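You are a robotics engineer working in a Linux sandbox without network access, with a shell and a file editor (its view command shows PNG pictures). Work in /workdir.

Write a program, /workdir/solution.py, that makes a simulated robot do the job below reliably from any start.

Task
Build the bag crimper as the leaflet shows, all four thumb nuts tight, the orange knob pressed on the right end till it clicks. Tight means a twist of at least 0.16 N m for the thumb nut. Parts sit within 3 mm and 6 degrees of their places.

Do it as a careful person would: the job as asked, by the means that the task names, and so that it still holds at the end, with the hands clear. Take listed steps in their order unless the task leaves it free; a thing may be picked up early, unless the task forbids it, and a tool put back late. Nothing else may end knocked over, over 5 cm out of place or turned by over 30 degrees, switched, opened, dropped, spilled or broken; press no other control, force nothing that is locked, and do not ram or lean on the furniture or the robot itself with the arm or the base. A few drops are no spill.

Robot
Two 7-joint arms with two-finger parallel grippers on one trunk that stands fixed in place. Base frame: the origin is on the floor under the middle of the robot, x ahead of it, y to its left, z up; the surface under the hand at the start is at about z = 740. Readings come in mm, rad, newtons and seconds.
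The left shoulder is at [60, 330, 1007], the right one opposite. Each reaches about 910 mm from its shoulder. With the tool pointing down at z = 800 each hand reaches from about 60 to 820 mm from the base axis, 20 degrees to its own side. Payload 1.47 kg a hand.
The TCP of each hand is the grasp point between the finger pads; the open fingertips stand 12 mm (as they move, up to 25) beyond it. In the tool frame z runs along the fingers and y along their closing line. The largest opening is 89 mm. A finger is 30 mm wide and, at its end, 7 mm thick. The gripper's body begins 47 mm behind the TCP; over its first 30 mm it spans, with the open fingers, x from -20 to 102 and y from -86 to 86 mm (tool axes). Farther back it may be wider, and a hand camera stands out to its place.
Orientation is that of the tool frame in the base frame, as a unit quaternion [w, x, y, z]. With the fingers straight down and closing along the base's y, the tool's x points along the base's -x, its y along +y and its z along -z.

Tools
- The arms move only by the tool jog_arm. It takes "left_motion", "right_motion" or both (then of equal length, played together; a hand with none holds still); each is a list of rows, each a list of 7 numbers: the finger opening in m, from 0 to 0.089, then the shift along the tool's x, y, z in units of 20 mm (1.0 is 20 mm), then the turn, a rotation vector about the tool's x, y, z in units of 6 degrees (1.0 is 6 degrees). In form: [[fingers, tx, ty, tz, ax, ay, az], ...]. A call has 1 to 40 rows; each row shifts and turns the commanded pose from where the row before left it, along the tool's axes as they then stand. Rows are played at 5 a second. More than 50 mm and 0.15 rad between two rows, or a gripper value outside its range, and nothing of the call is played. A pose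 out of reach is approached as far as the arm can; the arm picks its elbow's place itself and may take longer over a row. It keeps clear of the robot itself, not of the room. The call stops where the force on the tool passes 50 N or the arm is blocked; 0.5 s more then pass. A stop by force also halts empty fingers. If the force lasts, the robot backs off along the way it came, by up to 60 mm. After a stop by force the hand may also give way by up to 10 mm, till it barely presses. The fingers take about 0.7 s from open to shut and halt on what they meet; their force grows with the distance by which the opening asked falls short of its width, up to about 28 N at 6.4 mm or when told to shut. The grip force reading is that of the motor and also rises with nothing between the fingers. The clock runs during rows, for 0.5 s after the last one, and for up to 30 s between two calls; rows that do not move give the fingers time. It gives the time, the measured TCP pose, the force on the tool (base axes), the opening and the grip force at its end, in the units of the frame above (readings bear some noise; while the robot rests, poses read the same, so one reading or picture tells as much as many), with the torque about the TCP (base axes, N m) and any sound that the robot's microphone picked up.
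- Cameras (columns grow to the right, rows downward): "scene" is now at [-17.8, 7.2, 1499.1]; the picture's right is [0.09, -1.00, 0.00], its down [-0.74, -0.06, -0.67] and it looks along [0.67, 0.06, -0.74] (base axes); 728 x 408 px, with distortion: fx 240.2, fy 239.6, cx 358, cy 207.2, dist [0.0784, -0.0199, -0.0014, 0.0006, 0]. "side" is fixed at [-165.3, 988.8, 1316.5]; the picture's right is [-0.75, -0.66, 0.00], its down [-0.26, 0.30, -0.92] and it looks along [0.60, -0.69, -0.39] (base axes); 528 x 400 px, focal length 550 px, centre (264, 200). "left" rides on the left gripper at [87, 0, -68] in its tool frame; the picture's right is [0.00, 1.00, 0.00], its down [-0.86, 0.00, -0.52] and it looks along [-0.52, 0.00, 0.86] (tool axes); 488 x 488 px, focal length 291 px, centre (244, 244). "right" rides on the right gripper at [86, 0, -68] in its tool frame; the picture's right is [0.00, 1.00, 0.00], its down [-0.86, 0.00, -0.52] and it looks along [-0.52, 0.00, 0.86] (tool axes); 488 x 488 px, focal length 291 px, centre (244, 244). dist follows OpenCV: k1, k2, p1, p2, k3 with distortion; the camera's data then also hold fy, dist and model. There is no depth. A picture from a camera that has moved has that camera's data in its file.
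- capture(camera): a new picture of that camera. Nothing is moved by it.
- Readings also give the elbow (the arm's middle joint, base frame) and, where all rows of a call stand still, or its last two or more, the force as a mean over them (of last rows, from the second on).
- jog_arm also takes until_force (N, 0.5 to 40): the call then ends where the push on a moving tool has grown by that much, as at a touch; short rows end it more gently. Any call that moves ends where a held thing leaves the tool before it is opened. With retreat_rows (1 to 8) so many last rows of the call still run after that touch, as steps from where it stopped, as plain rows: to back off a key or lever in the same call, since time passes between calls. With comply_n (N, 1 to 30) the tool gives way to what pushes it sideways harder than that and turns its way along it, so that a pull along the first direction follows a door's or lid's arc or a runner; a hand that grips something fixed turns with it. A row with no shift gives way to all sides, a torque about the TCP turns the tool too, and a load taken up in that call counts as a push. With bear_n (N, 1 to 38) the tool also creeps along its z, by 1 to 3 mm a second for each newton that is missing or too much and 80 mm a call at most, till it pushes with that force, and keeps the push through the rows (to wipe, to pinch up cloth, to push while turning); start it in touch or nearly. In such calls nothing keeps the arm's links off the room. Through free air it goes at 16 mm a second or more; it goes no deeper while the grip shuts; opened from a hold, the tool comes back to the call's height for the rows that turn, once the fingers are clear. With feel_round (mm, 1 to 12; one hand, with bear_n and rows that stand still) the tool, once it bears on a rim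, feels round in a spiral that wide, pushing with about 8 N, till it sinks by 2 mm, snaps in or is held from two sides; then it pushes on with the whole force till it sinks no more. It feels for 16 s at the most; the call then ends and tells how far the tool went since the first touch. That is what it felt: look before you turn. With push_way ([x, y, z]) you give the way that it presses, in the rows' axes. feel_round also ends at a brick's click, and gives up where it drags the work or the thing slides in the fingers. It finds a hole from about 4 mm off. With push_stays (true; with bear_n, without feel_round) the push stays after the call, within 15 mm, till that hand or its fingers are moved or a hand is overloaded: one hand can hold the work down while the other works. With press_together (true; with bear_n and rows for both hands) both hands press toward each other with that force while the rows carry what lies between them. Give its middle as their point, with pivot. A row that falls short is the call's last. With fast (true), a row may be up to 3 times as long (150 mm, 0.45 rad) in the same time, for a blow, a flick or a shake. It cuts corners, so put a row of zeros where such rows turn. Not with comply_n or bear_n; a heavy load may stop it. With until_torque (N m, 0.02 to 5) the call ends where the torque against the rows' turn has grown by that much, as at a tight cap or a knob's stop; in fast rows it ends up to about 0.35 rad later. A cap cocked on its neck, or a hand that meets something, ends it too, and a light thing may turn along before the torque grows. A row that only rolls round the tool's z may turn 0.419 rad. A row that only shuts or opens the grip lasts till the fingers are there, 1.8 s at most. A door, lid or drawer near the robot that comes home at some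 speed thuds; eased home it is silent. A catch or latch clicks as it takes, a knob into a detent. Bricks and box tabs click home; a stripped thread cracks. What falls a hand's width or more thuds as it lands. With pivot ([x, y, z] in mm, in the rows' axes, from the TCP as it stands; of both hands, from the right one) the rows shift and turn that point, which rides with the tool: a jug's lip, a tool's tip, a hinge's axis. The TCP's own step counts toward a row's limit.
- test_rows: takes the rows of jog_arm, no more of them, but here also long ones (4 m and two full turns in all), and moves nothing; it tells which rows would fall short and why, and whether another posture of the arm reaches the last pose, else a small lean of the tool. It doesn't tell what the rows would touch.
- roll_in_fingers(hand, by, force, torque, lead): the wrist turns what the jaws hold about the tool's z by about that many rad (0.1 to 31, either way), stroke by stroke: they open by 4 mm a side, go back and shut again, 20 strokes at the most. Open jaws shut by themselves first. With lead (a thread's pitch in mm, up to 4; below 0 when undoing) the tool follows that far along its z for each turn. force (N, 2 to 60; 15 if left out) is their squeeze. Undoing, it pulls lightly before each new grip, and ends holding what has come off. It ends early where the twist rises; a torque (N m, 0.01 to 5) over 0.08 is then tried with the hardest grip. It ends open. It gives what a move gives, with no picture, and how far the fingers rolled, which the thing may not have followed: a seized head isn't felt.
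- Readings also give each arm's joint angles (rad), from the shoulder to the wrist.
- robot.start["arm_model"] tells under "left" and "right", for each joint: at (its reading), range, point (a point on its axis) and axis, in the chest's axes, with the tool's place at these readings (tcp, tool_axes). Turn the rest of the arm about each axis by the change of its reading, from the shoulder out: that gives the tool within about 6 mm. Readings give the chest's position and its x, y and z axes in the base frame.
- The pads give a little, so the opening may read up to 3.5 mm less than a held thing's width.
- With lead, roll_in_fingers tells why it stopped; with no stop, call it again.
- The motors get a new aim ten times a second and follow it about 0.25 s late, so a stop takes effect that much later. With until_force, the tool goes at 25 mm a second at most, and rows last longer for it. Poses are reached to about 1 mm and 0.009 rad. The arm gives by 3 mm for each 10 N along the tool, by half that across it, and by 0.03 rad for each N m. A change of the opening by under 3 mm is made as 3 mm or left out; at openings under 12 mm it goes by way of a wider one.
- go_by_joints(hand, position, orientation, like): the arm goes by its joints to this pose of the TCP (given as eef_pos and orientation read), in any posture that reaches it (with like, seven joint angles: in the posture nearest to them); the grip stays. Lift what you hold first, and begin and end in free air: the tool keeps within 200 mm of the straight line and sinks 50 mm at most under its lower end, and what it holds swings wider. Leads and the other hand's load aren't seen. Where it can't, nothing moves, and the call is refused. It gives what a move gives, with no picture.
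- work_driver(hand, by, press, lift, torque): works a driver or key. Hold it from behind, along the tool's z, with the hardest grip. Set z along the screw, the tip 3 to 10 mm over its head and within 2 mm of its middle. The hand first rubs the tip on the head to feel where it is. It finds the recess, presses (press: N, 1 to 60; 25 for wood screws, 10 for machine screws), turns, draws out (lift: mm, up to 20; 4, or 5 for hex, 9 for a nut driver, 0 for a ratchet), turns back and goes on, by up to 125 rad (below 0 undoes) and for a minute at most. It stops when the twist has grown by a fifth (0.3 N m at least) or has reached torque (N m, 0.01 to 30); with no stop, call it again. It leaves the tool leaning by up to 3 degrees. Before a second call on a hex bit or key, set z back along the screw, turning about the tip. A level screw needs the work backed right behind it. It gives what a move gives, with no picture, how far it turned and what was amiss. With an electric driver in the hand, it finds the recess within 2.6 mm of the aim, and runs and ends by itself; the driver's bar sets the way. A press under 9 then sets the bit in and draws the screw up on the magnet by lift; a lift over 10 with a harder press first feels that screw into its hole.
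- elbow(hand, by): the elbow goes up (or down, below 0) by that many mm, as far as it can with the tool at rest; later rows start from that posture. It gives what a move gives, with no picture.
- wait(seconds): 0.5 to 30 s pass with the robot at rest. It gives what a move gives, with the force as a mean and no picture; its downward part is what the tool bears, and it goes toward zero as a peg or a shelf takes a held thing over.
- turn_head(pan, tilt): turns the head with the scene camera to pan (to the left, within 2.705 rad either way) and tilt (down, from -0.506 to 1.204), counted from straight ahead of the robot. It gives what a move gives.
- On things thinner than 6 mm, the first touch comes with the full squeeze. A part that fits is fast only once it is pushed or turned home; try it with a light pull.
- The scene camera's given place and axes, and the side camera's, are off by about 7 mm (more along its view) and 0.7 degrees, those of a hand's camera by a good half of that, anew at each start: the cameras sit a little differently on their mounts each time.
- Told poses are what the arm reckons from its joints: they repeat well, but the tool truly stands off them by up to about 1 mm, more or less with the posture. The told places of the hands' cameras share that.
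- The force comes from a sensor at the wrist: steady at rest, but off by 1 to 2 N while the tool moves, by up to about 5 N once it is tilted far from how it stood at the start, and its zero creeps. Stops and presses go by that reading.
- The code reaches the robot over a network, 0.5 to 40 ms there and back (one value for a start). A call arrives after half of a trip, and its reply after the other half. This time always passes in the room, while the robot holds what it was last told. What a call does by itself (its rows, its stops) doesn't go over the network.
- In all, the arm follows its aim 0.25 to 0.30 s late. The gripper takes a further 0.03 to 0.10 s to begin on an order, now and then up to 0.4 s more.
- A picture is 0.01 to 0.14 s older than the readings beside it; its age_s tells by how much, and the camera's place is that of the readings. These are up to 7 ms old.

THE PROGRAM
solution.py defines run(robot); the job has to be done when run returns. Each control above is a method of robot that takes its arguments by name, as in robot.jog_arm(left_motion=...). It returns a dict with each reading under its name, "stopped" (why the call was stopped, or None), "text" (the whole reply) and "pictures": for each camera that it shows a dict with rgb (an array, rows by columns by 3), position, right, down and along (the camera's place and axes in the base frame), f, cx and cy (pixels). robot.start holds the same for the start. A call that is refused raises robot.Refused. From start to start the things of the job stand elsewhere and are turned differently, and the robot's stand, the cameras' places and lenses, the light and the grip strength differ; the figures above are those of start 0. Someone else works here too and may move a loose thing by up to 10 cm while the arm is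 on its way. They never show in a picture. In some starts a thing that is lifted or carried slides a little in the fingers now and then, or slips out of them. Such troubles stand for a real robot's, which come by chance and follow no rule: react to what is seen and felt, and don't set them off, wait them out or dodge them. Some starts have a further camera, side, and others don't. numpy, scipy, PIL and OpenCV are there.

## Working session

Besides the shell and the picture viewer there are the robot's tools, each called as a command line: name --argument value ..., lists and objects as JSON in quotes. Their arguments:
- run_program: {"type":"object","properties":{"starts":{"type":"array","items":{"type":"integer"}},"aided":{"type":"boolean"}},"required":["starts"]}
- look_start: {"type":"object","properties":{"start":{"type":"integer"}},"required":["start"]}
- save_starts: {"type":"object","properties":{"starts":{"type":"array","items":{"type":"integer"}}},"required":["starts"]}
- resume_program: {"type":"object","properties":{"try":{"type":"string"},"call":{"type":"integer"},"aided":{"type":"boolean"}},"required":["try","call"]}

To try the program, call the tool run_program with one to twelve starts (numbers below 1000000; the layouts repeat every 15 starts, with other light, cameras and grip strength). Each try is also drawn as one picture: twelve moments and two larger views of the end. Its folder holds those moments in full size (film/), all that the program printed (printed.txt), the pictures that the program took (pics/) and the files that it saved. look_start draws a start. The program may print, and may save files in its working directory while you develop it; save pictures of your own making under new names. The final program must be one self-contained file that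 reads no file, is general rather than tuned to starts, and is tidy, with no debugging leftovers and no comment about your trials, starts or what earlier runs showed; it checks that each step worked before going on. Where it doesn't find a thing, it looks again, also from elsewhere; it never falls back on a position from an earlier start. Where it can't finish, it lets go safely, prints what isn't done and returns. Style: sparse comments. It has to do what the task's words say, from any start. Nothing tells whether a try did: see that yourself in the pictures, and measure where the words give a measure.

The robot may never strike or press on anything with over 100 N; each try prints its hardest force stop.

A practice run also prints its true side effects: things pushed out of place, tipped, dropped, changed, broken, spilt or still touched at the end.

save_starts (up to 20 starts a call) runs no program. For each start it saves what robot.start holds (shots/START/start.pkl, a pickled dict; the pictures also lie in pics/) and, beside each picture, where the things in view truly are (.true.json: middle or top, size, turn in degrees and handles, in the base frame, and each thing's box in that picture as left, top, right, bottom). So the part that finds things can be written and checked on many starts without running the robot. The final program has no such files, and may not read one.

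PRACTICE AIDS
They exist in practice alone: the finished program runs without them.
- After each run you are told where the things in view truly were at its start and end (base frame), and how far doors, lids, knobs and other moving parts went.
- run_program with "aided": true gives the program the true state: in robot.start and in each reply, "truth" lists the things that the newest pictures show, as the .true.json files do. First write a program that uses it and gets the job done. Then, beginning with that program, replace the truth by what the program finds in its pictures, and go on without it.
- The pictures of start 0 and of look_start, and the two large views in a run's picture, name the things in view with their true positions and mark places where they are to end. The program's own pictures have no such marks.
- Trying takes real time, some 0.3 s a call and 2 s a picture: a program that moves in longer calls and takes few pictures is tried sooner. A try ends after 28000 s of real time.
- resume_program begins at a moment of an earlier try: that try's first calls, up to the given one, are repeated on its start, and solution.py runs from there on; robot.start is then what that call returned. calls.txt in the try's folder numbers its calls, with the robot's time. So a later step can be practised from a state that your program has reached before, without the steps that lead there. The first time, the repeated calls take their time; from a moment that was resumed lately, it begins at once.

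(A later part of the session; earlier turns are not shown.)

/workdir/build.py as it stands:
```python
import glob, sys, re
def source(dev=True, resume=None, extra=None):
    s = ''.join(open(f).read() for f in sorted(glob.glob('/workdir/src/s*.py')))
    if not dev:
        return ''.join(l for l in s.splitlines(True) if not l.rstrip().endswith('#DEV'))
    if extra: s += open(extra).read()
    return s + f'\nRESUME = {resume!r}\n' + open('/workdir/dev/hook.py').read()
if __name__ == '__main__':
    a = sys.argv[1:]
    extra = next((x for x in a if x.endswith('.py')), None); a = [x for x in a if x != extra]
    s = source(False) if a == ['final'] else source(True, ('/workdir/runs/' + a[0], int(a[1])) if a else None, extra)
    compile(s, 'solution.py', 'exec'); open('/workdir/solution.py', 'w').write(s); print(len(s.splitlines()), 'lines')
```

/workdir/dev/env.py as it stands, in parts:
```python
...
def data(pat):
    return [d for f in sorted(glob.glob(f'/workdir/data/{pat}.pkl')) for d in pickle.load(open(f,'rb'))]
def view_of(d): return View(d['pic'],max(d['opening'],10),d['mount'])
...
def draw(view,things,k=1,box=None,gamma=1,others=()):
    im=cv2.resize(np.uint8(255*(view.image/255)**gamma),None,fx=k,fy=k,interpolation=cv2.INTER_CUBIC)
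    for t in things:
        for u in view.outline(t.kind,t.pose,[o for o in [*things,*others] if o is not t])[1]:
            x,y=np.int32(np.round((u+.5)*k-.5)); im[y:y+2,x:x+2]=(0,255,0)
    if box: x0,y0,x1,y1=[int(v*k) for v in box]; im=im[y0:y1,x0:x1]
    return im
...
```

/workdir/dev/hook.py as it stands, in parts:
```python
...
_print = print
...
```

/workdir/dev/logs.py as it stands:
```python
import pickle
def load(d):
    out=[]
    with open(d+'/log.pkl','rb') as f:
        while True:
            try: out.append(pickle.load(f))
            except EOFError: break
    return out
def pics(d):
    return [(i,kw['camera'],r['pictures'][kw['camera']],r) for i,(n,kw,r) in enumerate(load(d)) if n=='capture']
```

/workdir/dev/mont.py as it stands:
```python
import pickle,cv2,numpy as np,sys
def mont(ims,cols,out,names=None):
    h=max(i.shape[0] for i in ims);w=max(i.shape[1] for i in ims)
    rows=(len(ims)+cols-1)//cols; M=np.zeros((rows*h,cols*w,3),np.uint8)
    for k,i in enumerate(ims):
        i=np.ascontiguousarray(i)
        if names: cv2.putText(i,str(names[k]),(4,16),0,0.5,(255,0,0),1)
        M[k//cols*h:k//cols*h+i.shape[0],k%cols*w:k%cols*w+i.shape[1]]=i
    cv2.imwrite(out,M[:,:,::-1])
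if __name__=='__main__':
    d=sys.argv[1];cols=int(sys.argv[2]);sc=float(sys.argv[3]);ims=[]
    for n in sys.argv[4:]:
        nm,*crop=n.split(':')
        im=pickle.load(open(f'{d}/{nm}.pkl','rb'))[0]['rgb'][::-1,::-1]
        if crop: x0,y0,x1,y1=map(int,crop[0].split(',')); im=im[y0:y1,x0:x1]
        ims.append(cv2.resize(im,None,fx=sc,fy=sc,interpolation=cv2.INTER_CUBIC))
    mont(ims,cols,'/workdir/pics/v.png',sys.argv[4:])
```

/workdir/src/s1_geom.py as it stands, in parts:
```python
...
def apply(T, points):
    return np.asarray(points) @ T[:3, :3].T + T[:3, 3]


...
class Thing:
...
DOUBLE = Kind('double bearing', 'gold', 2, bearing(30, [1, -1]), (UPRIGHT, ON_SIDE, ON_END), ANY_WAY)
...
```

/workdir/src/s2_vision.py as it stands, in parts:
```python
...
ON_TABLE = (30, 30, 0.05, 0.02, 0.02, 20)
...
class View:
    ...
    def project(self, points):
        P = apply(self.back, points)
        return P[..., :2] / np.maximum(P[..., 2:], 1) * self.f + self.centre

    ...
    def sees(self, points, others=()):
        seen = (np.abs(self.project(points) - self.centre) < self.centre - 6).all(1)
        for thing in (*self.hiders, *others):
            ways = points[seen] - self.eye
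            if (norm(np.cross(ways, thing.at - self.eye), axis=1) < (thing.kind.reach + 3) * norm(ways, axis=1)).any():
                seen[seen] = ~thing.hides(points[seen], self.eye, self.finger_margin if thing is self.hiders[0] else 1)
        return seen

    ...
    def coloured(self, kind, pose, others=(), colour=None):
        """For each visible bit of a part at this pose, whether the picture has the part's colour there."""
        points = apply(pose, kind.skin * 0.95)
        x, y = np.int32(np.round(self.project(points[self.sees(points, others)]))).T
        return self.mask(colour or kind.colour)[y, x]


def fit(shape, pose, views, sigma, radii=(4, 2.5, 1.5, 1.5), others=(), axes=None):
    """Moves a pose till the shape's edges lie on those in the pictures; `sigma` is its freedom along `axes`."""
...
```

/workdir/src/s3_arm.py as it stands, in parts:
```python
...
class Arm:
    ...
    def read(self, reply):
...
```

```bash
cd /workdir && sed -n 380,743p src/s5_job.py
```

```text
        plans = []
        for i in np.argsort(cost)[:300]:
            hit = [t for t, points in zip(things, outlines) if swept(courses[i], points).min() < 14]
            plans.append((cost[i] + sum(500 if t in self.fixed or self.stuck[t] > 1 else 45 for t in hit), i, hit))
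        _, i, hit = min(plans)
        self.course = courses[i]
        print(' pulls', studs[:, i].tolist(), ways[:, i].round().tolist(), 'end', courses[i, -1].round(2), [t.kind.name for t in hit if t in self.loose], len(hit))  #DEV
        return studs[0, i], ways[0, i], [t for t in hit if t in self.loose]

    def clasp(self, arm, tool, opening):
        """Shuts the fingers on something on the base after a close look at it. Gives the tool's pose."""
        planned, on_base = tool, inv(self.base.pose) @ tool
        self.travel(arm, raised(tool, opening))
        self.check_base(arm.look())
        tool = self.base.pose @ on_base
        if norm((tool - planned)[:3, 3]) > 25:
            raise Trouble('the base has moved')
        arm.move(shift(z=30) @ tool, opening=opening)
        if arm.move(tool, 5, until_force=8) and arm.pose[2, 3] > tool[2, 3] + 4:
            raise Trouble('the fingers met something on the base')
        arm.grip(0)
        return tool

    def pull(self, stud, way):
        point = apply(self.base.pose, (*stud, STUD_TOP - 11))
        for tilt, arm, yaw in itertools.product((0, 20, 35, 50), self.arms[::1 if point[1] > 0 else -1], (0, 40, -40)):
            tool = pinch(point, azimuth(point - arm.shoulder) + yaw, tilt, 8, TABLE)
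            if self.hand_fits(tool, 30, 3) and self.reaches(arm, tool, 30) and self.reaches(arm, shift(*way) @ tool, 30):
                break
        else:
            raise Trouble('the base is out of reach')
        arm.move(shift(*way) @ self.clasp(arm, tool, 30), 8)
        print('   pulled', arm.name, tilt, arm.force, arm.torque, arm.opening, (arm.aim - arm.pose)[:3, 3].round(1))  #DEV
        arm.move(arm.pose)
        self.let_go(arm, 22)
        x, y, angle = self.course[7]
        self.set_base(shift(x, y, TABLE) @ turn('z', np.degrees(angle)))
        self.check_base(arm.look())
        print('   base', self.base.at.round(), round(heading(self.base.pose)), 'expected', round(x), round(y), round(np.degrees(angle)))  #DEV

    def check_base(self, view):
        """Measures where the base stands, if enough of it shows."""
        kind, best = Assembly(self.placed), NO_MATCH
        others = [t for t in self.things(self.base) if t not in self.placed.values()]
        others += [Thing(hand_shape(arm.opening)[0], arm.pose) for arm in self.arms if arm.busy]
        if len(view.outline(kind, self.base.pose, others)[0]) < 50:
            print('   base hidden')  #DEV
            return
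        for dx, dy, yaw in [(0, 0, 0), *itertools.product((0, -16, 16), (0, -16, 16), (0, -9, 9))]:
            guess = frame((*self.base.at[:2], TABLE)) @ turn('z', heading(self.base.pose) + yaw) @ shift(dx, dy)
            first = best is NO_MATCH
            radii = (6, 4, 2.5, 1.5, 1.5) if first else (16, 10, 6, 4, 2.5, 1.5, 1.5)
            best = best_of([fit(kind, guess, [view], BASE_PLAY, radii, others), best])
            if best.share > (0.62 if first else SURE):
                break
        print('   base fit', round(best.share, 2), best.count, best.pose[:3, 3].round(1), rotation_between(turn('z', heading(best.pose)), best.pose)[:2].round(2), round(heading(best.pose), 2))  #DEV
        SHOW(self, view)  #DEV
        if best.share < 0.5:
            self.base_lost = True
            raise Trouble('the base is not where it was')
        self.set_base(best.pose)

    def bring_base(self):
        for _ in range(20):
            if off_bench(self.base_state(), self.arms, 18)[0] == 0 or self.bridge():
                self.course = np.zeros((0, 3))
                return
            stud, way, in_the_way = self.plan_pulls()
            if in_the_way:
                self.shift_aside(in_the_way)
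            else:
                self.pull(stud, way)
        raise Trouble('the base could not be brought within reach')

    # ---- assembling

    def seating(self, arm, slot, load):
        """How the held part is to lie in its slot and how far short of it to let go, or None."""
        options = [(self.base.pose @ slot.held @ A @ inv(load.pose), A) for A in symmetries(slot.kind)]
        options = [(tool, A) for tool, A in options if slant(tool) < slot.tilt + 7 and abs(tool[2, 1]) < 0.17]
        for drop in slot.drops:
            for tool, A in sorted(options, key=lambda o: awkwardness(arm, o[0], slot.wind) + slant(o[0]) / (40 if slot.wind else 4)):
                if self.hand_fits(shift(z=drop) @ tool, load.width + 5, 1.5) and self.reaches(arm, tool, load.width, load):
                    return A, drop
        return None

    def fetch(self, slot):
        """Gets a part into a hand that can put it in this slot."""
        for _ in range(6):
            things = self.candidates(slot.kind)
            take = next((t for t in self.takes(things) if slant(t.tool) < slot.tilt + 1 and self.possible(t)
                         and self.seating(t.arm, slot, t.load)), None)
            if take is None:
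                self.shift_aside(things)
            elif self.take(take):
                return take.arm
        raise Trouble(f'the {slot.kind.name} could not be picked up')

    def hover(self, arm, slot, out):
        """Brings the held part to `out` from its slot. Gives the tool's pose with the part home, and the drop."""
        load, seating = arm.load, self.seating(arm, slot, arm.load)
        if seating is None:
            raise Trouble(f'the {slot} cannot be reached')

        def before():
            return self.base.pose @ out @ slot.held @ seating[0] @ inv(load.pose)
        self.travel(arm, raised(before(), load.width, load))
        self.check_base(self.check_load(arm))
        for _ in range(3):
            arm.move(arm.adjusted(before()))
            self.check_base(self.check_load(arm))
            print('   off', (before() - arm.pose)[:3, 3].round(1), rotation_between(arm.pose, before()).round(1), 'drop', seating[1])  #DEV
            if norm((before() - arm.pose)[:3, 3]) < 4:
                return before(), seating[1]
        raise Trouble(f'the {slot} could not be lined up')

    def insert(self, arm, slot):
        above, drop = self.hover(arm, slot, shift(z=slot.depth + 8))
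        seat, goal = above[2, 3] - slot.depth - 8, drop or -3

        def height():
            return arm.pose[2, 3] - seat
        aim = arm.adjusted(above)
        stopped = arm.move(shift(z=max(goal - slot.depth, -21) - 8) @ aim, 2, via=aim, until_force=5)
        for _ in range(4):
            if height() < drop + 3.5 and (stopped or height() < goal + 1.5):
                print('   down', arm.force, round(height(), 1))  #DEV
                return
            if stopped:
                print('   caught at', round(height(), 1), 'of', slot.depth)  #DEV
                stopped = arm.play(arm.still(2), bear_n=8, feel_round=4) or height() < drop + 3.5
                print('   felt', (arm.pose - above)[:2, 3].round(1), round(height(), 1), arm.force, SAY(arm))  #DEV
            elif height() > drop + 12:
                stopped = arm.move(shift(z=drop + 5 - height()) @ arm.aim, 5, until_force=8)
            if not stopped:
                stopped = arm.move(shift(z=goal - height()) @ arm.aim, 2 if height() < 20 else 5, until_force=4)
        raise Trouble(f'the {slot} did not go in')

    def lay_in(self, arm, slot):
        """Lays a roller in its grooves, midway between the bearings so that the next ones pass its ends."""
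        self.insert(arm, slot)
        for _ in range(3):
            self.check_base(self.check_load(arm))
            off = (inv(self.base.pose) @ arm.pose @ arm.load.pose)[0, 3]
            print('   roller off', round(off, 1))  #DEV
            if abs(off) < 0.9:
                return
            aim = frame(self.base.pose[:3, 0] * -off) @ arm.aim
            arm.move(aim, 2, via=shift(z=3) @ aim, until_force=4)

    def screw_on(self, arm, slot):
        self.offered = slot
        above, _ = self.hover(arm, slot, shift(z=slot.depth + 8))
        above = frame(apply(above, arm.load.at)) @ pointing(heading(above)) @ frame(-arm.load.at)
        aim, pivot = arm.adjusted(above), [*arm.load.at[:2], 0]
        arm.move(shift(z=-14) @ aim, 2, via=aim, until_force=4)
        print('   on stud', (arm.pose - above)[:3, 3].round(1), arm.force, np.round(pivot, 1), 'roll', round(arm.roll_left(), 1))  #DEV
        if not 6 < above[2, 3] - arm.pose[2, 3] < 13.5:
            raise Trouble(f'the {slot} did not come to rest on its stud')
        arm.load = None
        self.run_down(arm, pivot)

    def screw_further(self, slot):
        """Feels for a nut that was left on this stud and, if there is one, goes on with it."""
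        point = apply(self.base.pose, slot.pose[:3, 3] + (0, 0, 6))
        arm, width = self.nearest(point), 2 * NUT.half[0]
        self.clasp(arm, pinch(point, azimuth(point - arm.shoulder) + slot.wind, 0, width, TABLE), width + 14)
        self.offered = None
        if abs(arm.opening - width) < 3:
            self.offered = slot
            self.run_down(arm, [0, 0, 0])
            self.placed[slot] = Thing(NUT, self.base.pose @ slot.pose)
        self.release(arm)

    def run_down(self, arm, pivot):
        """Turns the nut in the fingers stroke by stroke till it is tight."""
        rolled, idle = 0, arm.twist
        while rolled < 55:
            if arm.roll_left() < 1.5:
                idle = self.wind_back(arm, pivot)
            stroke = arm.roll_left()
            stopped = arm.play(arm.rolls(stroke, 0.41 if rolled < 26 else 0.2, PITCH), pivot=pivot, until_torque=0.1)
            rolled += max(stroke - arm.roll_left(), 1)
            print('   turned', round(rolled, 1), arm.pose[:3, 3].round(1), arm.opening, arm.force, arm.torque, (stopped or '')[30:60], arm.heard)  #DEV
            if stopped and self.tighten(arm, pivot, idle):
                return
        raise Trouble('the nut does not get tight')

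    def wind_back(self, arm, pivot):
        """Takes a new grip on the nut at the start of a stroke. Gives the twist that reads with no load."""
        width = 2 * NUT.half[0]
        low = arm.pose[2, 3] - fingertip(width) < self.bridge().at[2] + BRIDGE.half[2] + 4
        arm.asked = width + 8
        arm.play(arm.still(1) + arm.rolls(arm.roll_left() - 2 * ROLL, 0.41, PITCH * low), pivot=pivot)
        idle = arm.twist
        arm.grip(0)
        if abs(arm.opening - width) > 3:
            raise Trouble('the nut is not between the pads')
        return idle

    def tighten(self, arm, pivot, idle):
        """Turns on by small steps. Tells whether the twist stayed over the mark twice running."""
        if arm.roll_left() < 1.2:
            idle = self.wind_back(arm, pivot)
        twists = [0]
        while len(twists) < 12 and (len(twists) < 4 or max(twists) > 0.08):
            arm.play(arm.rolls(0.1, 0.06), pivot=pivot)
            twists.append(arm.twist - idle)
            if min(twists[-2:]) > TIGHT:
                print('   twists', np.round(twists[1:], 2), round(idle, 2), arm.heard)  #DEV
                return True
        print('   not tight', np.round(twists[1:], 2), round(idle, 2), arm.heard)  #DEV
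        return False

    def bridge(self):
        return next((thing for thing in self.placed.values() if thing.kind is BRIDGE), None)

    def hold_down(self, arm):
        """Takes hold of the bridge, so that the base stays put."""
        for _, tool, width in sorted(grips(self.bridge()), key=lambda g: g[0]):
            away = (tool[:3, 0] @ self.base.pose[:3, 0]) < -0.5
            if away and self.hand_fits(tool, width + 14, 2) and self.reaches(arm, tool, width):
                self.clasp(arm, tool, width + 14)
                arm.busy = True
                return
        raise Trouble('the base cannot be held')

    def press_on(self, arm, slot):
        self.hold_down(self.other(arm))
        before, _ = self.hover(arm, slot, shift(x=slot.depth + 12))
        aim, inward, arm.clicked = arm.adjusted(before), -self.base.pose[:3, 0], False

        def on_axle():
            return (arm.pose - before)[:3, 3] @ inward > 19
        arm.move(frame(inward * 26) @ aim, 2, via=aim, until_force=5)
        print('   touch', (inv(self.base.pose) @ arm.pose @ arm.load.pose - slot.pose)[:3, 3].round(1), arm.force, arm.heard)  #DEV
        for _ in range(2):
            if not on_axle():
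                arm.play(arm.still(2), bear_n=10, feel_round=4, push_way=(inward @ arm.aim[:3, :3]).tolist())
                print('   felt', (inv(self.base.pose) @ arm.pose @ arm.load.pose - slot.pose)[:3, 3].round(1), arm.force, SAY(arm))  #DEV
        for _ in range(9):
            if on_axle() and not arm.clicked and norm(arm.force) < 38:
                arm.move(frame(inward * 3) @ arm.aim, 1.6)
                print('   pressed', (inv(self.base.pose) @ arm.pose @ arm.load.pose - slot.pose)[:3, 3].round(1), arm.force, arm.heard)  #DEV
        arm.move(arm.pose)
        if arm.clicked:
            arm.load = None
            arm.grip(2 * KNOB.half[0] + 16)
        for _ in range(2):
            arm.move(arm.adjusted(before), 6)
        if not arm.clicked:
            raise Trouble('the knob did not click')

    def release(self, arm):
        arm.busy = False
        self.let_go(arm, 5)

    def clear_base(self, slot):
        """Takes stray parts off the base, unless one has come to rest in this slot."""
        for _ in range(6):
            strays = [t for t in self.loose if swept(self.base_state(), footprint(t)).min() == 0]
            for thing in strays:
                if thing.kind is slot.kind not in (NUT, KNOB) and slot.holds(inv(self.base.pose) @ thing.pose):
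                    self.loose.remove(thing)
                    self.placed[slot] = thing
                    return
            if not strays:
                return
            self.shift_aside(strays)
        raise Trouble('the base could not be cleared')

    def verify(self, slot, views):
        """Looks till the part shows in its slot; it counts as loose or lost if it does not."""
        thing = self.placed[slot]
        for view in itertools.chain(views, self.looks_at(thing.at)):
            self.check_base(view)
            match = self.along_slot(slot, view)
            print('   seated', round(match.share, 2), match.count, match.count and (inv(self.base.pose) @ match.pose - slot.pose)[:3, 3].round(1))  #DEV
            if match.share > LIKELY:
                pose = long_end_ahead(match.pose, [view]) if slot.kind is DRIVE else match.pose
                if slot.holds(inv(self.base.pose) @ pose):
                    return
                thing = Thing(slot.kind, pose)
        if self.placed.pop(slot) is not thing:
            self.loose.append(thing)
        raise Trouble(f'the {slot} does not sit right')

    def install(self, slot):
        print('SLOT', slot)  #DEV
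        self.slot, views = slot, []
        if slot is self.offered and slot not in self.placed:
            self.screw_further(slot)
        if slot not in self.placed:
            self.clear_base(slot)
        if slot not in self.placed:
            self.bring_base()
            arm = self.fetch(slot)
            {DRIVE: self.lay_in, PINK: self.lay_in, NUT: self.screw_on, KNOB: self.press_on}.get(slot.kind, self.insert)(arm, slot)
            self.placed[slot] = Thing(slot.kind, self.base.pose @ slot.pose)
            self.release(arm)
            if self.other(arm).busy:
                self.release(self.other(arm))
            views.append(arm.look())
        if slot.kind not in (NUT, KNOB):
            self.verify(slot, views)
        elif views:
            self.check_base(views[0])

    def recover(self):
        """Frees both hands and finds what may have moved or fallen."""
        self.tumbled |= {kind for kind in KINDS if self.missing(kind) > 0}
        for arm in sorted(self.arms, key=lambda arm: arm.busy):
            if arm.load:
                self.rise(arm)
            elif arm.busy or norm((arm.aim - self.home(arm))[:3, 3]) > 20:
                self.release(arm)
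                arm.grip(OPEN)
                self.notice([arm.look()])
        if self.base_lost:
            self.find_base()
        for arm in self.arms:
            if arm.load:
                self.set_down(arm)

    def persist(self, slot):
        """Installs a part, and tries again after tidying up as often as that goes wrong, within limits."""
        troubles = Counter()
        while True:
            try:
                if troubles:
                    self.recover()
                return self.install(slot)
            except Trouble as trouble:
                print(trouble)
                troubles[str(trouble)] += 1
                if troubles[str(trouble)] > 6:
                    raise

    def withdraw(self, arm):
        """Sets down what the hand holds and takes it clear."""
        for _ in range(2):
            try:
                if arm.load:
                    self.rise(arm)
                    self.set_down(arm)
                elif arm.busy or arm.asked == 0:
                    self.release(arm)
                self.rise(arm)
                return self.park(arm)
            except Trouble as trouble:
                print(trouble)


def run(robot):
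    job = Job(robot)
    try:
        job.get_to_know()
        for slot in SLOTS:
            job.persist(slot)
        print('The crimper is built.')
    except Trouble as trouble:
        print(f'Stopped, since {trouble}. Not done:', '; '.join(str(slot) for slot in SLOTS if slot not in job.placed))
    for arm in sorted(job.arms, key=lambda arm: not arm.busy):
        job.withdraw(arm)
```

```bash
cd /workdir && cat src/s2_vision.py
```

```text
# ---------------------------------------------------------------- seeing

HUES = {'teal': (175, 22, 0.28), 'blue': (221, 20, 0.22), 'pink': (343, 13, 0.3), 'red': (5, 9, 0.5),
        'orange': (21, 7, 0.58), 'wood': (30, 6, 0.38), 'gold': (47, 12, 0.5)}
SURE, LIKELY = 0.8, 0.68
ON_TABLE = (30, 30, 0.05, 0.02, 0.02, 20)
BASE_PLAY = (30, 30, 1, 0.2, 0.2, 20)
AS_TAKEN = (1.2, 0.2, 1.2, 0.1, 1, 0.3)
SLID = (10, 0.2, 10, 0.1, 10, 0.3)


class Match(namedtuple('Match', 'pose share count')):
    """A fitted pose, the share of its edge points that the pictures bear out, and their number."""

    @property
    def weight(self):
        return self.count * (self.share - 0.55) if self.share > 0.55 else self.share - 1


NO_MATCH = Match(None, 0, 0)


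class View:
    """A picture of a hand's camera. `hiders` are the things that ride with that hand."""

    def __init__(self, picture, opening, mount):
        self.image = picture['rgb'].astype(np.float32)
        self.f, self.centre = picture['f'], np.array([picture['cx'], picture['cy']]) - 0.5
        axes = Rotation.from_matrix(np.c_[picture['right'], picture['down'], picture['along']]).as_matrix()
        self.tool = frame(picture['position'], axes) @ inv(MOUNT)
        self.hiders = [Thing(hand_shape(opening)[0], self.tool)]
        self.place(self.tool @ mount)
        self.masks, self.slope_maps, self.finger_margin = None, {}, 2.5

    def place(self, pose):
        self.pose, self.back, self.eye = pose, inv(pose), pose[:3, 3]

    def project(self, points):
        P = apply(self.back, points)
        return P[..., :2] / np.maximum(P[..., 2:], 1) * self.f + self.centre

    def on_level(self, pixels, z):
        rays = np.c_[(np.atleast_2d(pixels) - self.centre) / self.f, np.ones(len(np.atleast_2d(pixels)))]
        rays = rays @ self.pose[:3, :3].T
        return self.eye + rays * (z - self.eye[2]) / np.minimum(rays[:, 2:], -1e-3)

    def sees(self, points, others=()):
        seen = (np.abs(self.project(points) - self.centre) < self.centre - 6).all(1)
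        for thing in (*self.hiders, *others):
            ways = points[seen] - self.eye
            if (norm(np.cross(ways, thing.at - self.eye), axis=1) < (thing.kind.reach + 3) * norm(ways, axis=1)).any():
                seen[seen] = ~thing.hides(points[seen], self.eye, self.finger_margin if thing is self.hiders[0] else 1)
        return seen

    def outline(self, shape, pose, others=()):
        """The visible edge points of a shape, their pixels, and the edges' normals in the picture."""
        points, tangents = shape.outline(apply(inv(pose), self.eye))
        points, tangents = apply(pose, points), tangents @ pose[:3, :3].T
        seen = self.sees(points, others)
        points, pixels = points[seen], self.project(points[seen])
        along = self.project(points + 0.1 * tangents[seen]) - pixels
        return points, pixels, along[:, ::-1] * (1, -1) / (norm(along, axis=1)[:, None] + 1e-9)

    def search(self, pixels, normals, radius):
        """How far along each normal the likeliest edge lies, and its contrast."""
        steps = np.arange(-radius - 1.5, radius + 1.6, 0.5)
        grid = (pixels[:, None, None] + steps[:, None, None] * normals[:, None, None]
                + np.array([[-1], [0], [1]]) * (normals[:, ::-1] * (1, -1))[:, None, None])
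        grid = grid.reshape(len(pixels), -1, 2).astype(np.float32)
        c = cv2.remap(self.image, grid, None, cv2.INTER_CUBIC).reshape(len(pixels), -1, 3, 3).mean(2)
        slope = norm(c[:, 4:] + c[:, 3:-1] - c[:, :-4] - c[:, 1:-3], axis=2) / 3
        steps, inner = steps[3:-3], slope[:, 1:-1]
        merit = ((inner >= slope[:, :-2]) & (inner > slope[:, 2:])) * np.sqrt(inner) * np.exp(-0.8 * (steps / radius) ** 2)
        best = merit.argmax(1)
        a, b, c = (slope[np.arange(len(pixels)), best + i] for i in range(3))
        found = merit.max(1) > 0
        return steps[best] + found * 0.25 * (a - c) / np.minimum(a - 2 * b + c, -1e-6), found * b

    def mask(self, colour):
        if self.masks is None:
            pixels = self.image[::4, ::4].reshape(-1, 3)
            table = np.median(pixels[pixels.sum(1) >= np.percentile(pixels.sum(1), 65)], 0)
            smooth = cv2.GaussianBlur(self.image, (0, 0), 0.8) / table * np.float32([1, 0.92, 0.8])
            h, s, v = cv2.split(cv2.cvtColor(smooth.astype(np.float32), cv2.COLOR_RGB2HSV))
            masks = {name: (np.abs(wrap(h - hue)) < width) & (s > least) & (v > 0.12)
                     for name, (hue, width, least) in HUES.items()}
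            masks['table'] = (np.abs(h - 36) < 16) & (s < 0.36) & (v > 0.68)
            masks['black'] = (v < 0.48) & (s < 0.36)
            rough = cv2.morphologyEx(v, cv2.MORPH_GRADIENT, np.ones((5, 5))) > 0.14
            clear = cv2.dilate(np.uint8(s > 0.42), np.ones((7, 7))) == 0
            masks['steel'] = (s < 0.42) & (cv2.morphologyEx(np.uint8(rough & clear), cv2.MORPH_CLOSE, np.ones((15, 15))) > 0)
            free = 1 - self.cover(self.hiders, 13)
            self.masks = {name: np.float32(m) * free for name, m in masks.items()}
        return self.masks[colour]

    def cover(self, things, grow):
        covered = np.zeros(self.image.shape[:2], np.uint8)
        for thing in things:
            for solid in thing.kind.body:
                corners = self.project(apply(thing.pose, solid.corners)).clip(-9999, 9999)
                cv2.fillConvexPoly(covered, cv2.convexHull(np.int32(corners)), 1)
        return cv2.dilate(covered, np.ones((grow, grow)))

    def slopes(self, level):
        """Edge strength in eight directions, on the picture shrunk `level` times."""
        if level not in self.slope_maps:
            small = cv2.resize(self.image, None, fx=1 / level, fy=1 / level, interpolation=cv2.INTER_AREA)
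            gx, gy = (cv2.Sobel(small, -1, *d) / 8 for d in ((1, 0), (0, 1)))
            whole = np.sqrt((gx ** 2 + gy ** 2).sum(2)) + 1e-3
            maps = [(norm(gx * np.cos(a) + gy * np.sin(a), axis=2) / whole) ** 4 * whole / (whole + 8)
                    for a in np.arange(8, dtype=np.float32) * np.float32(np.pi / 8)]
            self.slope_maps[level] = np.array([cv2.GaussianBlur(m, (0, 0), 0.9) for m in maps])
        return self.slope_maps[level]

    def coloured(self, kind, pose, others=(), colour=None):
        """For each visible bit of a part at this pose, whether the picture has the part's colour there."""
        points = apply(pose, kind.skin * 0.95)
        x, y = np.int32(np.round(self.project(points[self.sees(points, others)]))).T
        return self.mask(colour or kind.colour)[y, x]


def fit(shape, pose, views, sigma, radii=(4, 2.5, 1.5, 1.5), others=(), axes=None):
    """Moves a pose till the shape's edges lie on those in the pictures; `sigma` is its freedom along `axes`."""
    axes = frame(pose[:3, 3]) if axes is None else axes
    local, x, prior = inv(axes) @ pose, np.zeros(6), np.diag(1 / np.square(sigma))
    for radius in radii:
        rows, moved = [], axes @ shift(*x[:3])
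        for view in views:
            points, pixels, normals = view.outline(shape, pose, others)
            if len(points):
                offsets, contrast = view.search(pixels, normals, radius)
                pull = np.c_[normals * view.f, -(normals * (pixels - view.centre)).sum(1)]
                pull = pull / apply(view.back, points)[:, 2:] @ view.back[:3, :3] @ axes[:3, :3]
                rows.append(np.c_[pull, np.radians(np.cross(apply(inv(moved), points), pull)), offsets, contrast])
        if not rows:
            return Match(pose, 0, 0)
        rows = np.vstack(rows)
        J, offsets, weights, step = rows[:, :6], rows[:, 6], np.clip((rows[:, 7] - 3) / 20, 0, 1), np.zeros(6)
        for width in np.geomspace(radius, max(0.4, radius / 4), 6):
            W = J.T * weights / (1 + ((offsets - J @ step) / width) ** 2) ** 2
            step = np.linalg.solve(W @ J + prior, W @ offsets - prior @ x)
        x += step
        pose = axes @ nudge(x) @ local
    found = (np.abs(offsets - J @ step) < 0.9) & (rows[:, 7] > 4)
    return Match(pose, found.mean(), len(found))


class FingerEdges:
    """The sharp edges of the open fingers, and the way from each into the finger."""
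    LINES = [((-11, 44.35, 11), (11, 44.35, 11), (0, 0, -1)), ((-14.4, 44.35, 8), (-14.4, 44.35, -21), (1, 0, 0)),
             ((15.6, 47.3, 10.25), (15.6, 50.3, 10.25), (0, 0, -1)), ((15.6, 51.43, 10), (15.6, 51.43, 0), (0, -1, 0)),
             ((9.6, 56.81, -1), (9.6, 56.92, -17), (0, -1, 0)), ((-11.4, 47.3, -30.43), (-11.4, 50.3, -30.43), (0, 0, 1))]

    def __init__(self):
        rows = [np.array([p, np.subtract(b, a) / norm(np.subtract(b, a)), inward]) * (1, side, 1)
                for a, b, inward in self.LINES for side in (-1, 1)
                for p in np.linspace(a, b, 3 + int(norm(np.subtract(b, a)) / 2))]
        self.points, self.tangents, self.inward = np.swapaxes(rows, 0, 1)

    def outline(self, eye):
        return self.points, self.tangents


def calibrate(views):
    """Where a hand's camera truly sits, from pictures that show its open fingers."""
    edges, views = FingerEdges(), [copy.copy(view) for view in views]
    shifts = np.array(list(itertools.product(range(-9, 10), range(-9, 10), range(-18, 19)))) @ MOUNT[:3, :3].T
    for view in views:
        view.place(MOUNT)
        view.hiders = []
    light = cv2.GaussianBlur(np.log(np.max([v.image.mean(2) for v in views], 0) + 20), (0, 0), 1)
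    outer, inner = (cv2.remap(light, np.float32(views[0].project(edges.points + side * edges.inward + shifts[:, None])),
                              None, cv2.INTER_LINEAR, borderMode=cv2.BORDER_REPLICATE) for side in (-1.2, 1.2))
    pose = frame(shifts[(outer - inner).clip(-1, 0.7).sum(1).argmax()])
    pose = fit(edges, pose, views, (9, 9, 9, 0.1, 0.1, 0.1), (4, 3, 2, 1.5, 1.5), axes=pose @ MOUNT).pose
    return inv(pose) @ MOUNT


def guesses(kind, view, pixel, rests, floor):
    """The best rough poses of a part lying near this pixel."""
    size = kind.reach * view.f / norm(view.on_level(pixel, floor)[0] - view.eye)
    level = max(1, round(size / 36))
    window = int(size / level * 0.85) + 4
    colour = cv2.resize(view.mask(kind.colour), None, fx=1 / level, fy=1 / level, interpolation=cv2.INTER_AREA)
    maps = np.concatenate([view.slopes(level), colour[None] * (0.1 if kind.colour == 'steel' else 0.3)])
    patches = np.lib.stride_tricks.sliding_window_view(
        np.pad(maps, ((0, 0), (window, window), (window, window))), (2 * window + 1,) * 2, (1, 2))
    skin, found = kind.skin[::len(kind.skin) // 50 + 1], []
    for rest in rests:
        z, ranked = floor + rest[2, 3], []
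        spot = frame((*view.on_level(pixel, z)[0, :2], floor))
        for yaw in kind.headings(rest, 8):
            pose = spot @ turn('z', yaw) @ rest
            _, pixels, normals = view.outline(kind, pose)
            if len(pixels) < 25:
                continue
            every = len(pixels) // 150 + 1
            bins = np.int32(np.round(np.arctan2(normals[:, 1], normals[:, 0]) * 8 / np.pi)) % 8
            score = 0
            for layer, at in ((bins[::every], pixels[::every]), (8, view.project(apply(pose, skin)))):
                x, y = np.int32((at + 0.5) / level).clip(0, len(colour) - 1).T
                score = score + patches[layer, y, x].mean(0)
            best = np.array(np.unravel_index(score.argmax(), score.shape))[::-1] - window
            ranked.append((score.max(), frame(view.on_level(pixel + best * level, z)[0], pose[:3, :3])))
        found += sorted(ranked, key=lambda r: -r[0])[:3]
    return [pose for _, pose in found], level


def judge(kind, pose, view, others, sigma=ON_TABLE, radii=(5, 3, 2, 1.5)):
    """Fits a part to one picture; the match counts only if enough of the part shows, in its colour."""
    match = fit(kind, pose, [view], sigma, radii, others)
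    colour = view.coloured(kind, match.pose, others)
    shows = match.count >= max(25, kind.reach) and len(colour) > 0.2 * len(kind.skin)
    return match if shows and colour.mean() > (0.12 if match.share > 0.88 else 0.3) else Match(match.pose, 0, 0)


def best_of(matches):
    return max(matches, key=lambda match: match.weight, default=NO_MATCH)


def refit(kind, pose, view, others):
    """The best match near a pose. Flutes, highlights and shadows can trap a single fit."""
    best = judge(kind, pose, view, others)
    across = [shift(y=y) @ turn('z', yaw) for y in range(-12, 13, 3) for yaw in (-2, 2)]
    along = [shift(x) @ T for x in range(-24, 25, 6) for T in HALF_TURNS]
    for moves in (across, along, across) if kind in ROLLERS or best.share < SURE else ():
        spot = frame(best.pose[:3, 3]) @ turn('z', heading(best.pose))
        best = best_of([best, *(judge(kind, spot @ T @ inv(spot) @ best.pose, view, others) for T in moves)])
    return best


def locate(kind, view, pixel, rests, others, floor):
    poses, level = guesses(kind, view, np.array(pixel), rests, floor)
    best = best_of(judge(kind, pose, view, others, radii=(2.5 * level + 1, 1.5 * level + 1, 2, 1.5)) for pose in poses)
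    return refit(kind, best.pose, view, others) if kind in ROLLERS and best.share > 0.55 else best


def long_end_ahead(pose, views):
    """The pose of the long axle roller, turned end for end if the pictures show its long end behind."""
    ahead, behind = (fit(LONG_END, pose @ T, views, (1, 0.3, 0.3, 0.1, 0.1, 0.1), (2.5, 1.5)) for T in HALF_TURNS)
    print('   long end', round(ahead.share, 2), ahead.count, round(behind.share, 2), behind.count)  #DEV
    return pose @ HALF_TURNS[int((behind.share - 0.45) * behind.count > (ahead.share - 0.45) * ahead.count)]


def detect(kind, views, known, rests, within, wanted, floor=TABLE):
    """The parts of a kind that lie `within` some points' hull, besides the known things.

    Doubtful ones count only as far as they make up the number wanted."""
    found, doubtful, border = [], [], cv2.convexHull(np.float32(within[:, :2]))

    def is_new(pose):
        return (cv2.pointPolygonTest(border, pose[:2, 3].tolist(), True) > 5
                and all(t.distance(pose[None, :3, 3])[0] > 3 for t in known + found))
    for view in views:
        sigma = min(kind.reach, 50) * 0.45 * view.f / (view.eye[2] - floor)
        area = cv2.convexHull(np.int32(view.project(within[apply(view.back, within)[:, 2] > 60])))
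        mask = view.mask(kind.colour) * cv2.fillConvexPoly(np.zeros(view.image.shape[:2], np.uint8), area, 1)
        for _ in range(14):
            mask *= 1 - view.cover(known + found, 9)
            _, peak, _, pixel = cv2.minMaxLoc(cv2.GaussianBlur(mask, (0, 0), sigma))
            if peak < 0.25:
                break
            cv2.circle(mask, pixel, int(2.2 * sigma), 0, -1)
            if norm(view.on_level(pixel, floor)[0] - view.eye) < 600:
                match = locate(kind, view, pixel, rests, known + found, floor)
                if match.share > SURE and is_new(match.pose):
                    found.append(Thing(kind, match.pose))
                    print('   found', kind.name, match.pose[:3, 3].round(), round(heading(match.pose)), match.pose[2, :3].round(), round(match.share, 2))  #DEV
                doubtful.append(match)
    for match in sorted(doubtful, key=lambda match: -match.share):
        if len(found) < wanted and match.share > LIKELY and is_new(match.pose):
            found.append(Thing(kind, match.pose))
            print('   maybe', kind.name, match.pose[:3, 3].round(), round(heading(match.pose)), match.pose[2, :3].round(), round(match.share, 2))  #DEV
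    return found


def table_edge(views, start, outward):
    """The place on a way outward where a long straight edge crosses it at the table's height."""
    outward = np.array(outward, float)
    for point in start + np.outer(np.arange(0, 900, 5), outward):
        line, steps = point + np.outer(np.arange(-250, 251, 20), np.cross(outward, (0, 0, 1))), []
        for view in views:
            seen = line[view.sees(line - 12 * outward) & view.sees(line + 12 * outward)]
            a, b = (view.image[tuple(np.int32(view.project(seen + side * outward)).T[::-1])] for side in (-12, 12))
            steps += list(norm(a - b, axis=1) / norm(a + b + 1, axis=1))
        if len(steps) < 8 or np.percentile(steps, 25) > 0.12:
            break
    return point + 10 * outward


def find_leaflet(a, b):
    """A block round the upright sheet that two pictures from nearby places show."""
    (keys_a, marks_a), (keys_b, marks_b) = (cv2.SIFT_create().detectAndCompute(np.uint8(v.image), None) for v in (a, b))
    pairs = [m for m, n in cv2.BFMatcher().knnMatch(marks_a, marks_b, 2) if m.distance < 0.85 * n.distance]
    pa, pb = np.array([keys_a[m.queryIdx].pt for m in pairs]), np.array([keys_b[m.trainIdx].pt for m in pairs])
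    points = cv2.triangulatePoints(a.back[:3], b.back[:3], ((pa - a.centre) / a.f).T, ((pb - b.centre) / b.f).T)
    points = (points[:3] / points[3]).T
    points = points[(norm(a.project(points) - pa, axis=1) < 1.5) & (points[:, 2] > TABLE + 25)
                    & (norm(points - a.eye, axis=1) < 800)]
    best, random = [], np.random.default_rng(0)
    for _ in range(300 if len(points) > 30 else 0):
        p, q, r = random.choice(points, 3, replace=False)
        normal = np.cross(q - p, r - p)
        if abs(normal[2]) < 0.6 * norm(normal):
            best = max(best, points[np.abs((points - p) @ normal) < 5 * norm(normal)], key=len)
    if len(best) < 30:
        return None
    normal = np.linalg.svd(best - best.mean(0))[2][2]
    normal *= np.sign(normal @ (best[0] - a.eye))
    across = np.cross((0, 0, 1), normal) / norm(normal[:2])
    pose = frame(best.mean(0), np.c_[normal, across, np.cross(normal, across)])
    side, foot = apply(inv(pose), best)[:, 1], (TABLE - pose[2, 3]) / pose[2, 2]
    side = max((side[(side >= start) & (side < start + 406)] for start in side), key=len)
    right, left = min(side.min() - 16, side.max() - 400), max(side.max() + 16, side.min() + 400)
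    print('leaflet', len(best), pose[:3, 3].round(), normal.round(2), round(right), round(left))  #DEV
    return Thing(Shape([span(-4, 200, right, left, foot - 5, foot + 400)]), pose)
```

```bash
cd /workdir && cat dev/env.py dev/hook.py dev/replay.py dev/ed.py dev/refused.py; ls dev data runs | head -150
```

```text
import sys,time; sys.path[:0]=['/workdir','/workdir/dev']
import build, logs
from mont import mont
exec(compile(build.source(),'sol','exec'))
import pickle,glob
def data(pat):
    return [d for f in sorted(glob.glob(f'/workdir/data/{pat}.pkl')) for d in pickle.load(open(f,'rb'))]
def view_of(d): return View(d['pic'],max(d['opening'],10),d['mount'])
KIND={k.name:k for k in KINDS}
def draw(view,things,k=1,box=None,gamma=1,others=()):
    im=cv2.resize(np.uint8(255*(view.image/255)**gamma),None,fx=k,fy=k,interpolation=cv2.INTER_CUBIC)
    for t in things:
        for u in view.outline(t.kind,t.pose,[o for o in [*things,*others] if o is not t])[1]:
            x,y=np.int32(np.round((u+.5)*k-.5)); im[y:y+2,x:x+2]=(0,255,0)
    if box: x0,y0,x1,y1=[int(v*k) for v in box]; im=im[y0:y1,x0:x1]
    return im
def drawfit(view,kind,pose,k=3,box=None,gamma=1,others=()):
    im=draw(view,[],k,None,gamma)
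    _,px,nm=view.outline(kind,pose,others); off,con=view.search(px,nm,1.5)
    for u,o,c in zip(px,off,con):
        x,y=np.int32(np.round((u+.5)*k-.5)); im[y:y+2,x:x+2]=(0,255,0) if abs(o)<.9 and c>4 else (255,0,0) if c>4 else (0,80,255)
    if box: x0,y0,x1,y1=[int(v*k) for v in box]; im=im[y0:y1,x0:x1]
    return im


# ================= dev only
import pickle as _pk, time as _time, os as _os, traceback as _tb
np.set_printoptions(suppress=True, linewidth=200)
_SHOWN = []
def SHOW(job, view):
    pass
class _End(BaseException): pass
class _Rec:
    def __init__(s, robot, replay=(), live=True):
        s.r = robot; s.replay = list(replay); s.live = live; s.n = 0; s.t = 0
        s.start = s.replay[0][2] if s.replay else robot.start
        s.Refused = robot.Refused
        s.f = open('log.pkl' if live else _os.devnull, 'wb'); _pk.dump(('start', {}, s.start), s.f)
    def __getattr__(s, name):
        def call(**kw):
            s.n += 1
            if s.n < len(s.replay):
                nm, _, r = s.replay[s.n]
                if nm != name: print('REPLAY DIVERGED at', s.n, nm, name); raise _End()
            elif not s.live: print('REPLAY END; next', name); raise _End()
            else:
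                try: r = getattr(s.r, name)(**kw)
                except s.Refused as e: r = 'refused: ' + str(e)
            _pk.dump((name, kw, r), s.f); s.f.flush()
            if isinstance(r, str): raise s.Refused(r)
            s.t = r.get('t', s.t)
            return r
        return call
_print = print
_R = None
_OUT = None
def print(*a, **k): _print(f'[{_R.n}]' if _R else '', *a, **k, file=_OUT, flush=True)
_run = run
def run(robot, replay=(), live=True):
    global _R, _OUT
    if live: _OUT = open('dev.txt', 'w')
    if RESUME and live:
        replay = []
        with open(RESUME[0] + '/log.pkl', 'rb') as f:
            for _ in range(RESUME[1] + 1): replay.append(_pk.load(f))
    _R = _Rec(robot, replay, live); t0 = _time.time(); c0 = _time.process_time()
    try: _run(_R)
    except _End: pass
    except Exception: print(_tb.format_exc()[-1200:])
    print('END sim', _R.t, 'real', round(_time.time() - t0), 'cpu', round(_time.process_time() - c0))
    if live: _print(''.join(l[:110].rstrip() + '\n' for l in open('dev.txt').readlines()[-3:]))
def SAY(arm):
    return ' | '.join(l for l in arm.text.splitlines() if not l.startswith(('left_', 'right_', 'chest', 'head')) and 'joints allow' not in l)[:400]
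"""python dev/replay.py RUN [calls to show as n or n:x0,y0,x1,y1:k ...]"""
import sys; sys.path[:0]=['/workdir','/workdir/dev']
import build, logs, mont as _m
_a=sys.argv[1:]; _extra=next((x for x in _a if x.endswith('.py')),None); _a=[x for x in _a if x!=_extra]
exec(compile(build.source(extra=_extra),'sol','exec'))
_want={int(a.split(':')[0]):a.split(':')[1:] for a in _a[1:]}; _ims={}
def draw(view,things,k=1,box=None):
    im=cv2.resize(np.uint8(view.image),None,fx=k,fy=k,interpolation=cv2.INTER_CUBIC)
    hid=view.hiders
    for t in things+hid[1:]:
        view.hiders=[h for h in hid if h is not t]
        for u in view.outline(t.kind,t.pose,[o for o in things if o is not t])[1]:
            x,y=np.int32(np.round((u+.5)*k-.5)); im[y:y+2,x:x+2]=(0,255,0) if t in things else (255,255,0)
    view.hiders=hid
    if box: x0,y0,x1,y1=[int(int(v)*k) for v in box.split(',')]; im=im[y0:y1,x0:x1]
    return im
def SHOW(job,view):
    n=getattr(view,'n',_R.n)
    if n in _want:
        o=_want[n]; _ims[n]=draw(view,job.things(),float(o[1]) if len(o)>1 else 1,o[0] if o else None)
class _Robot:
    class Refused(Exception): pass
_L=logs.load('/workdir/runs/'+_a[0])
if _want: _L=_L[:max(_want)+1]
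run(_Robot,_L,False)
if _ims: _m.mont(list(_ims.values()),min(3,len(_ims)),'/workdir/pics/v.png',list(_ims))
class Ed:
    def __init__(s,f): s.f='/workdir/src/'+f; s.s=open(s.f).read()
    def sub(s,a,b,new):
        i=s.s.index(a); j=s.s.index(b,i) if b else len(s.s); s.s=s.s[:i]+new+s.s[j:]; return s
    def rep(s,a,b):
        assert a in s.s, a
        s.s=s.s.replace(a,b); return s
    def save(s): open(s.f,'w').write(s.s)
exec(open('/workdir/dev/env.py').read())
seen=set()
for d in sorted(glob.glob(sys.argv[1])):
    f=open(d+'/log.pkl','rb'); i=0
    try:
        while 1:
            n,k,r=pickle.load(f)
            if i==0:
                class R: start=r
                arms={h:Arm(R,h) for h in('left','right')}
            if isinstance(r,str) and n=='go_by_joints':
                T=frame(k['position'],Rotation.from_quat(np.roll(k['orientation'],-1)).as_matrix()); a=arms[k['hand']]
                key=(d,tuple(T[:3,3].round(-1)))
                if key not in seen:
                    seen.add(key); J=a.forward(np.array(k['like']))[1]; o='left' if k['hand']=='right' else 'right'
                    _print(d[5:],i,k['hand'],'from',np.round(last[k['hand']+'_eef_pos']),np.round(last[k['hand']+'_joint angles'],1),'to',T[:3,3].round(),round(heading(T)),round(slant(T)),np.round(k['like'],1),'wrist',J[5].round(),r[9:40])
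            elif isinstance(r,dict) and 'left_eef_pos' in r: last=r
            i+=1
    except EOFError: pass
data:
012_start0.pkl
012_start13.pkl
012_start2.pkl
012_start3.pkl
012_start5.pkl
013_start0.pkl
013_start1.pkl
013_start14.pkl
013_start2.pkl
013_start3.pkl
013_start5.pkl
014_start0.pkl
014_start1.pkl
014_start11.pkl
014_start12.pkl
014_start14.pkl
014_start2.pkl
014_start3.pkl
014_start5.pkl
014_start7.pkl
018_start16.pkl
018_start17.pkl
018_start18.pkl
018_start19.pkl
018_start21.pkl
018_start22.pkl
018_start23.pkl
018_start24.pkl
018_start25.pkl
018_start26.pkl
018_start27.pkl
018_start29.pkl

dev:
ba.py
ba0.pkl
ba1.pkl
ba2.pkl
ba2.py
ba3.py
col.py
ed.py
env.py
fing.py
fing2.py
heard.py
hook.py
kin.py
lib0.py
logs.py
mkdata.py
mont.py
rec.py
refused.py
replay.py
t1.py
t10.py
t11.py
t12.py
t13.py
t14.py
t15.py
t16.py
t17.py
t18.py
t19.py
t2.py
t20.py
t21.py
t22.py
t23.py
t3.py
t4.py
t5.py
t6.py
t7.py
t8.py
t9.py
tb.py
tc.py
tv.py
tv1.py
tv2.py
vis0.py
x1.py
x2.py
x3.py
x4.py
x5.py
x6.py
x7.py
x8.py
x9.py

runs:
002_start0
003_start0
004_start0
005_start9
006_start14
006_start7
007_start14
008_start14
009_start14
009_start9
010_start9
011_start0
011_start13
011_start3
011_start9
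012_start0
012_start1
012_start13
012_start2
012_start3
012_start5
013_start0
013_start1
013_start14
013_start2
013_start3
013_start5
014_start0
014_start1
014_start11
014_start12
014_start14
014_start2
014_start3
014_start5
014_start7
015_start1
016_start1
017_start0
018_start16
018_start17
018_start18
018_start19
018_start21
018_start22
018_start23
018_start24
018_start25
018_start26
018_start27
018_start29
```

```bash
cd /workdir && cp -r src src_bak_0430 && python dev/refused.py 'runs/01[2-8]*' 2>&1 | cut -c1-260 | head -30; cat dev/mkdata.py; grep -E "^\[[0-9]+\] [a-z]|SLIP|stuck|lost|maybe" runs/018_start26/dev.txt | cut -c1-140 | head -40
```

```text
018_start22 464 left from [540. -41. 954.] [ 0.4  0.2  0.1  2.1  1.6  0.7 -2.1] to [583. -36. 954.] 45 30 [0.4 0.8 0.1 1.  0.4 1.6 1.2] wrist [ 602.   82. 1183.] it found no way there; nothing 
018_start24 102 left from [314. -38. 950.] [ 0.1 -0.3  1.1  2.9  0.3 -0.6  0.2] to [331. -55. 948.] -45 31 [0.9 0.5 0.  1.4 0.1 1.8 0.1] wrist [ 384.  -94. 1197.] it found no way there; nothing 
018_start26 693 right from [ 330. -460. 1017.] [-0.5 -0.6  0.   2.4  0.   1.3 -0.5] to [329. -16. 954.] 30 60 [-0.1 -0.9  1.   3.  -0.5 -0.4  1.2] wrist [ 167. -191. 1054.] it found no way there; nothing 
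"""python dev/mkdata.py RUN: replays with the run's own solution.py, saves the state at each look"""
import sys,pickle,io,contextlib; sys.path[:0]=['/workdir','/workdir/dev']
import logs
name=sys.argv[1]
exec(compile(open(f'/workdir/runs/{name}/solution.py').read(),'sol','exec'))
D=[]; _J=[]
_i=Job.__init__
def _init(s,r): _J.append(s); _i(s,r)
Job.__init__=_init
_l=Arm.look
def _look(arm):
    job=_J[0]; v=_l(arm)
    D.append(dict(n=_R.n,arm=arm.name,opening=arm.opening,mount=arm.mount,load=arm.load and (arm.load.kind.name,arm.load.pose.copy()),
      base=job.base and job.base.pose.copy(),placed=[str(s) for s in job.placed],loose=[(t.kind.name,t.pose.copy()) for t in job.loose]))
    return v
Arm.look=_look
class _Robot:
    class Refused(Exception): pass
L=logs.load('/workdir/runs/'+name)
with contextlib.redirect_stdout(io.StringIO()): run(_Robot,L,False)
for d in D: d['pic']=L[d['n']][2]['pictures'][d['arm']]; d['truth']=L[d['n']][2].get('truth'); d['run']=name
pickle.dump(D,open(f'/workdir/data/{name}.pkl','wb')); print(name,len(D))
[9] mount [-0.9 -0.8 -7.3] [ 0.01 -0.07 -0.21]
[18] mount [-1.2 -0.8  5.8] [0.01 0.11 0.31]
[18] table [ 195. -100.  740.] [560. 470. 740.] [ 560. -730.  740.]
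[22] leaflet 140 [ 870. -157.  864.] [ 0.87 -0.01 -0.5 ] -203 226
[90] the lower bearing is not between the pads
[94]    lost lower bearing [755.  12. 755.] 0
[140]    lost double bearing [489. 328. 755.] 0
[157]    lost double bearing [490. 329. 755.] 0
[179]    lost double bearing [490. 329. 755.] 0
[199]    lost double bearing [490. 329. 755.] 0
[219]    lost double bearing [490. 328. 755.] 0
[239]    lost double bearing [490. 328. 755.] 0
[259]    lost double bearing [490. 329. 755.] 0
[259] the double bearing could not be picked up
[282]    lost double bearing [490. 328. 755.] 0
[302]    lost double bearing [490. 328. 755.] 0
[686] a pose is out of reach
[695] go_by_joints was refused: refused: it found no way there; nothing moved
[699] go_by_joints was refused: refused: it found no way there; nothing moved
[703] go_by_joints was refused: refused: it found no way there; nothing moved
[707] go_by_joints was refused: refused: it found no way there; nothing moved
[711] go_by_joints was refused: refused: it found no way there; nothing moved
[715] go_by_joints was refused: refused: it found no way there; nothing moved
[719] go_by_joints was refused: refused: it found no way there; nothing moved
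[723] go_by_joints was refused: refused: it found no way there; nothing moved
[727] go_by_joints was refused: refused: it found no way there; nothing moved
```

```bash
cd /workdir && cat > dev/t24.py <<'E'
exec(open('/workdir/dev/env.py').read())
D=data('018_start26')
d=[x for x in D if x['n']==140][0]; v=view_of(d)
prev=[x for x in D if x['n']<=140][-1]
for k,p in prev['loose']:
    if k=='double bearing' and abs(p[1,3]-328)<9:
        m=fit(DOUBLE,p,[v],ON_TABLE,(5,3,2,1.5)); _print(m.share,m.count)
        pts=apply(m.pose,DOUBLE.skin*.95); x,y=np.int32(np.round(v.project(pts[v.sees(pts)]))).T
        _print(v.coloured(DOUBLE,m.pose).mean(), np.percentile(v.image[y,x],[10,30,50,70,90],axis=0))
        _print('table',np.median(v.image.reshape(-1,3),0))
        mont([draw(v,[Thing(DOUBLE,m.pose)]),np.uint8(v.image)],2,'/workdir/pics/v.png')
E
python dev/t24.py
```

```text
0.961038961038961 154
0.09166667 [[132.  108.9  60.9]
 [252.7 236.  153. ]
 [255.  255.  201. ]
 [255.  255.  230.3]
 [255.  255.  253. ]]
table [191. 183. 158.]
```

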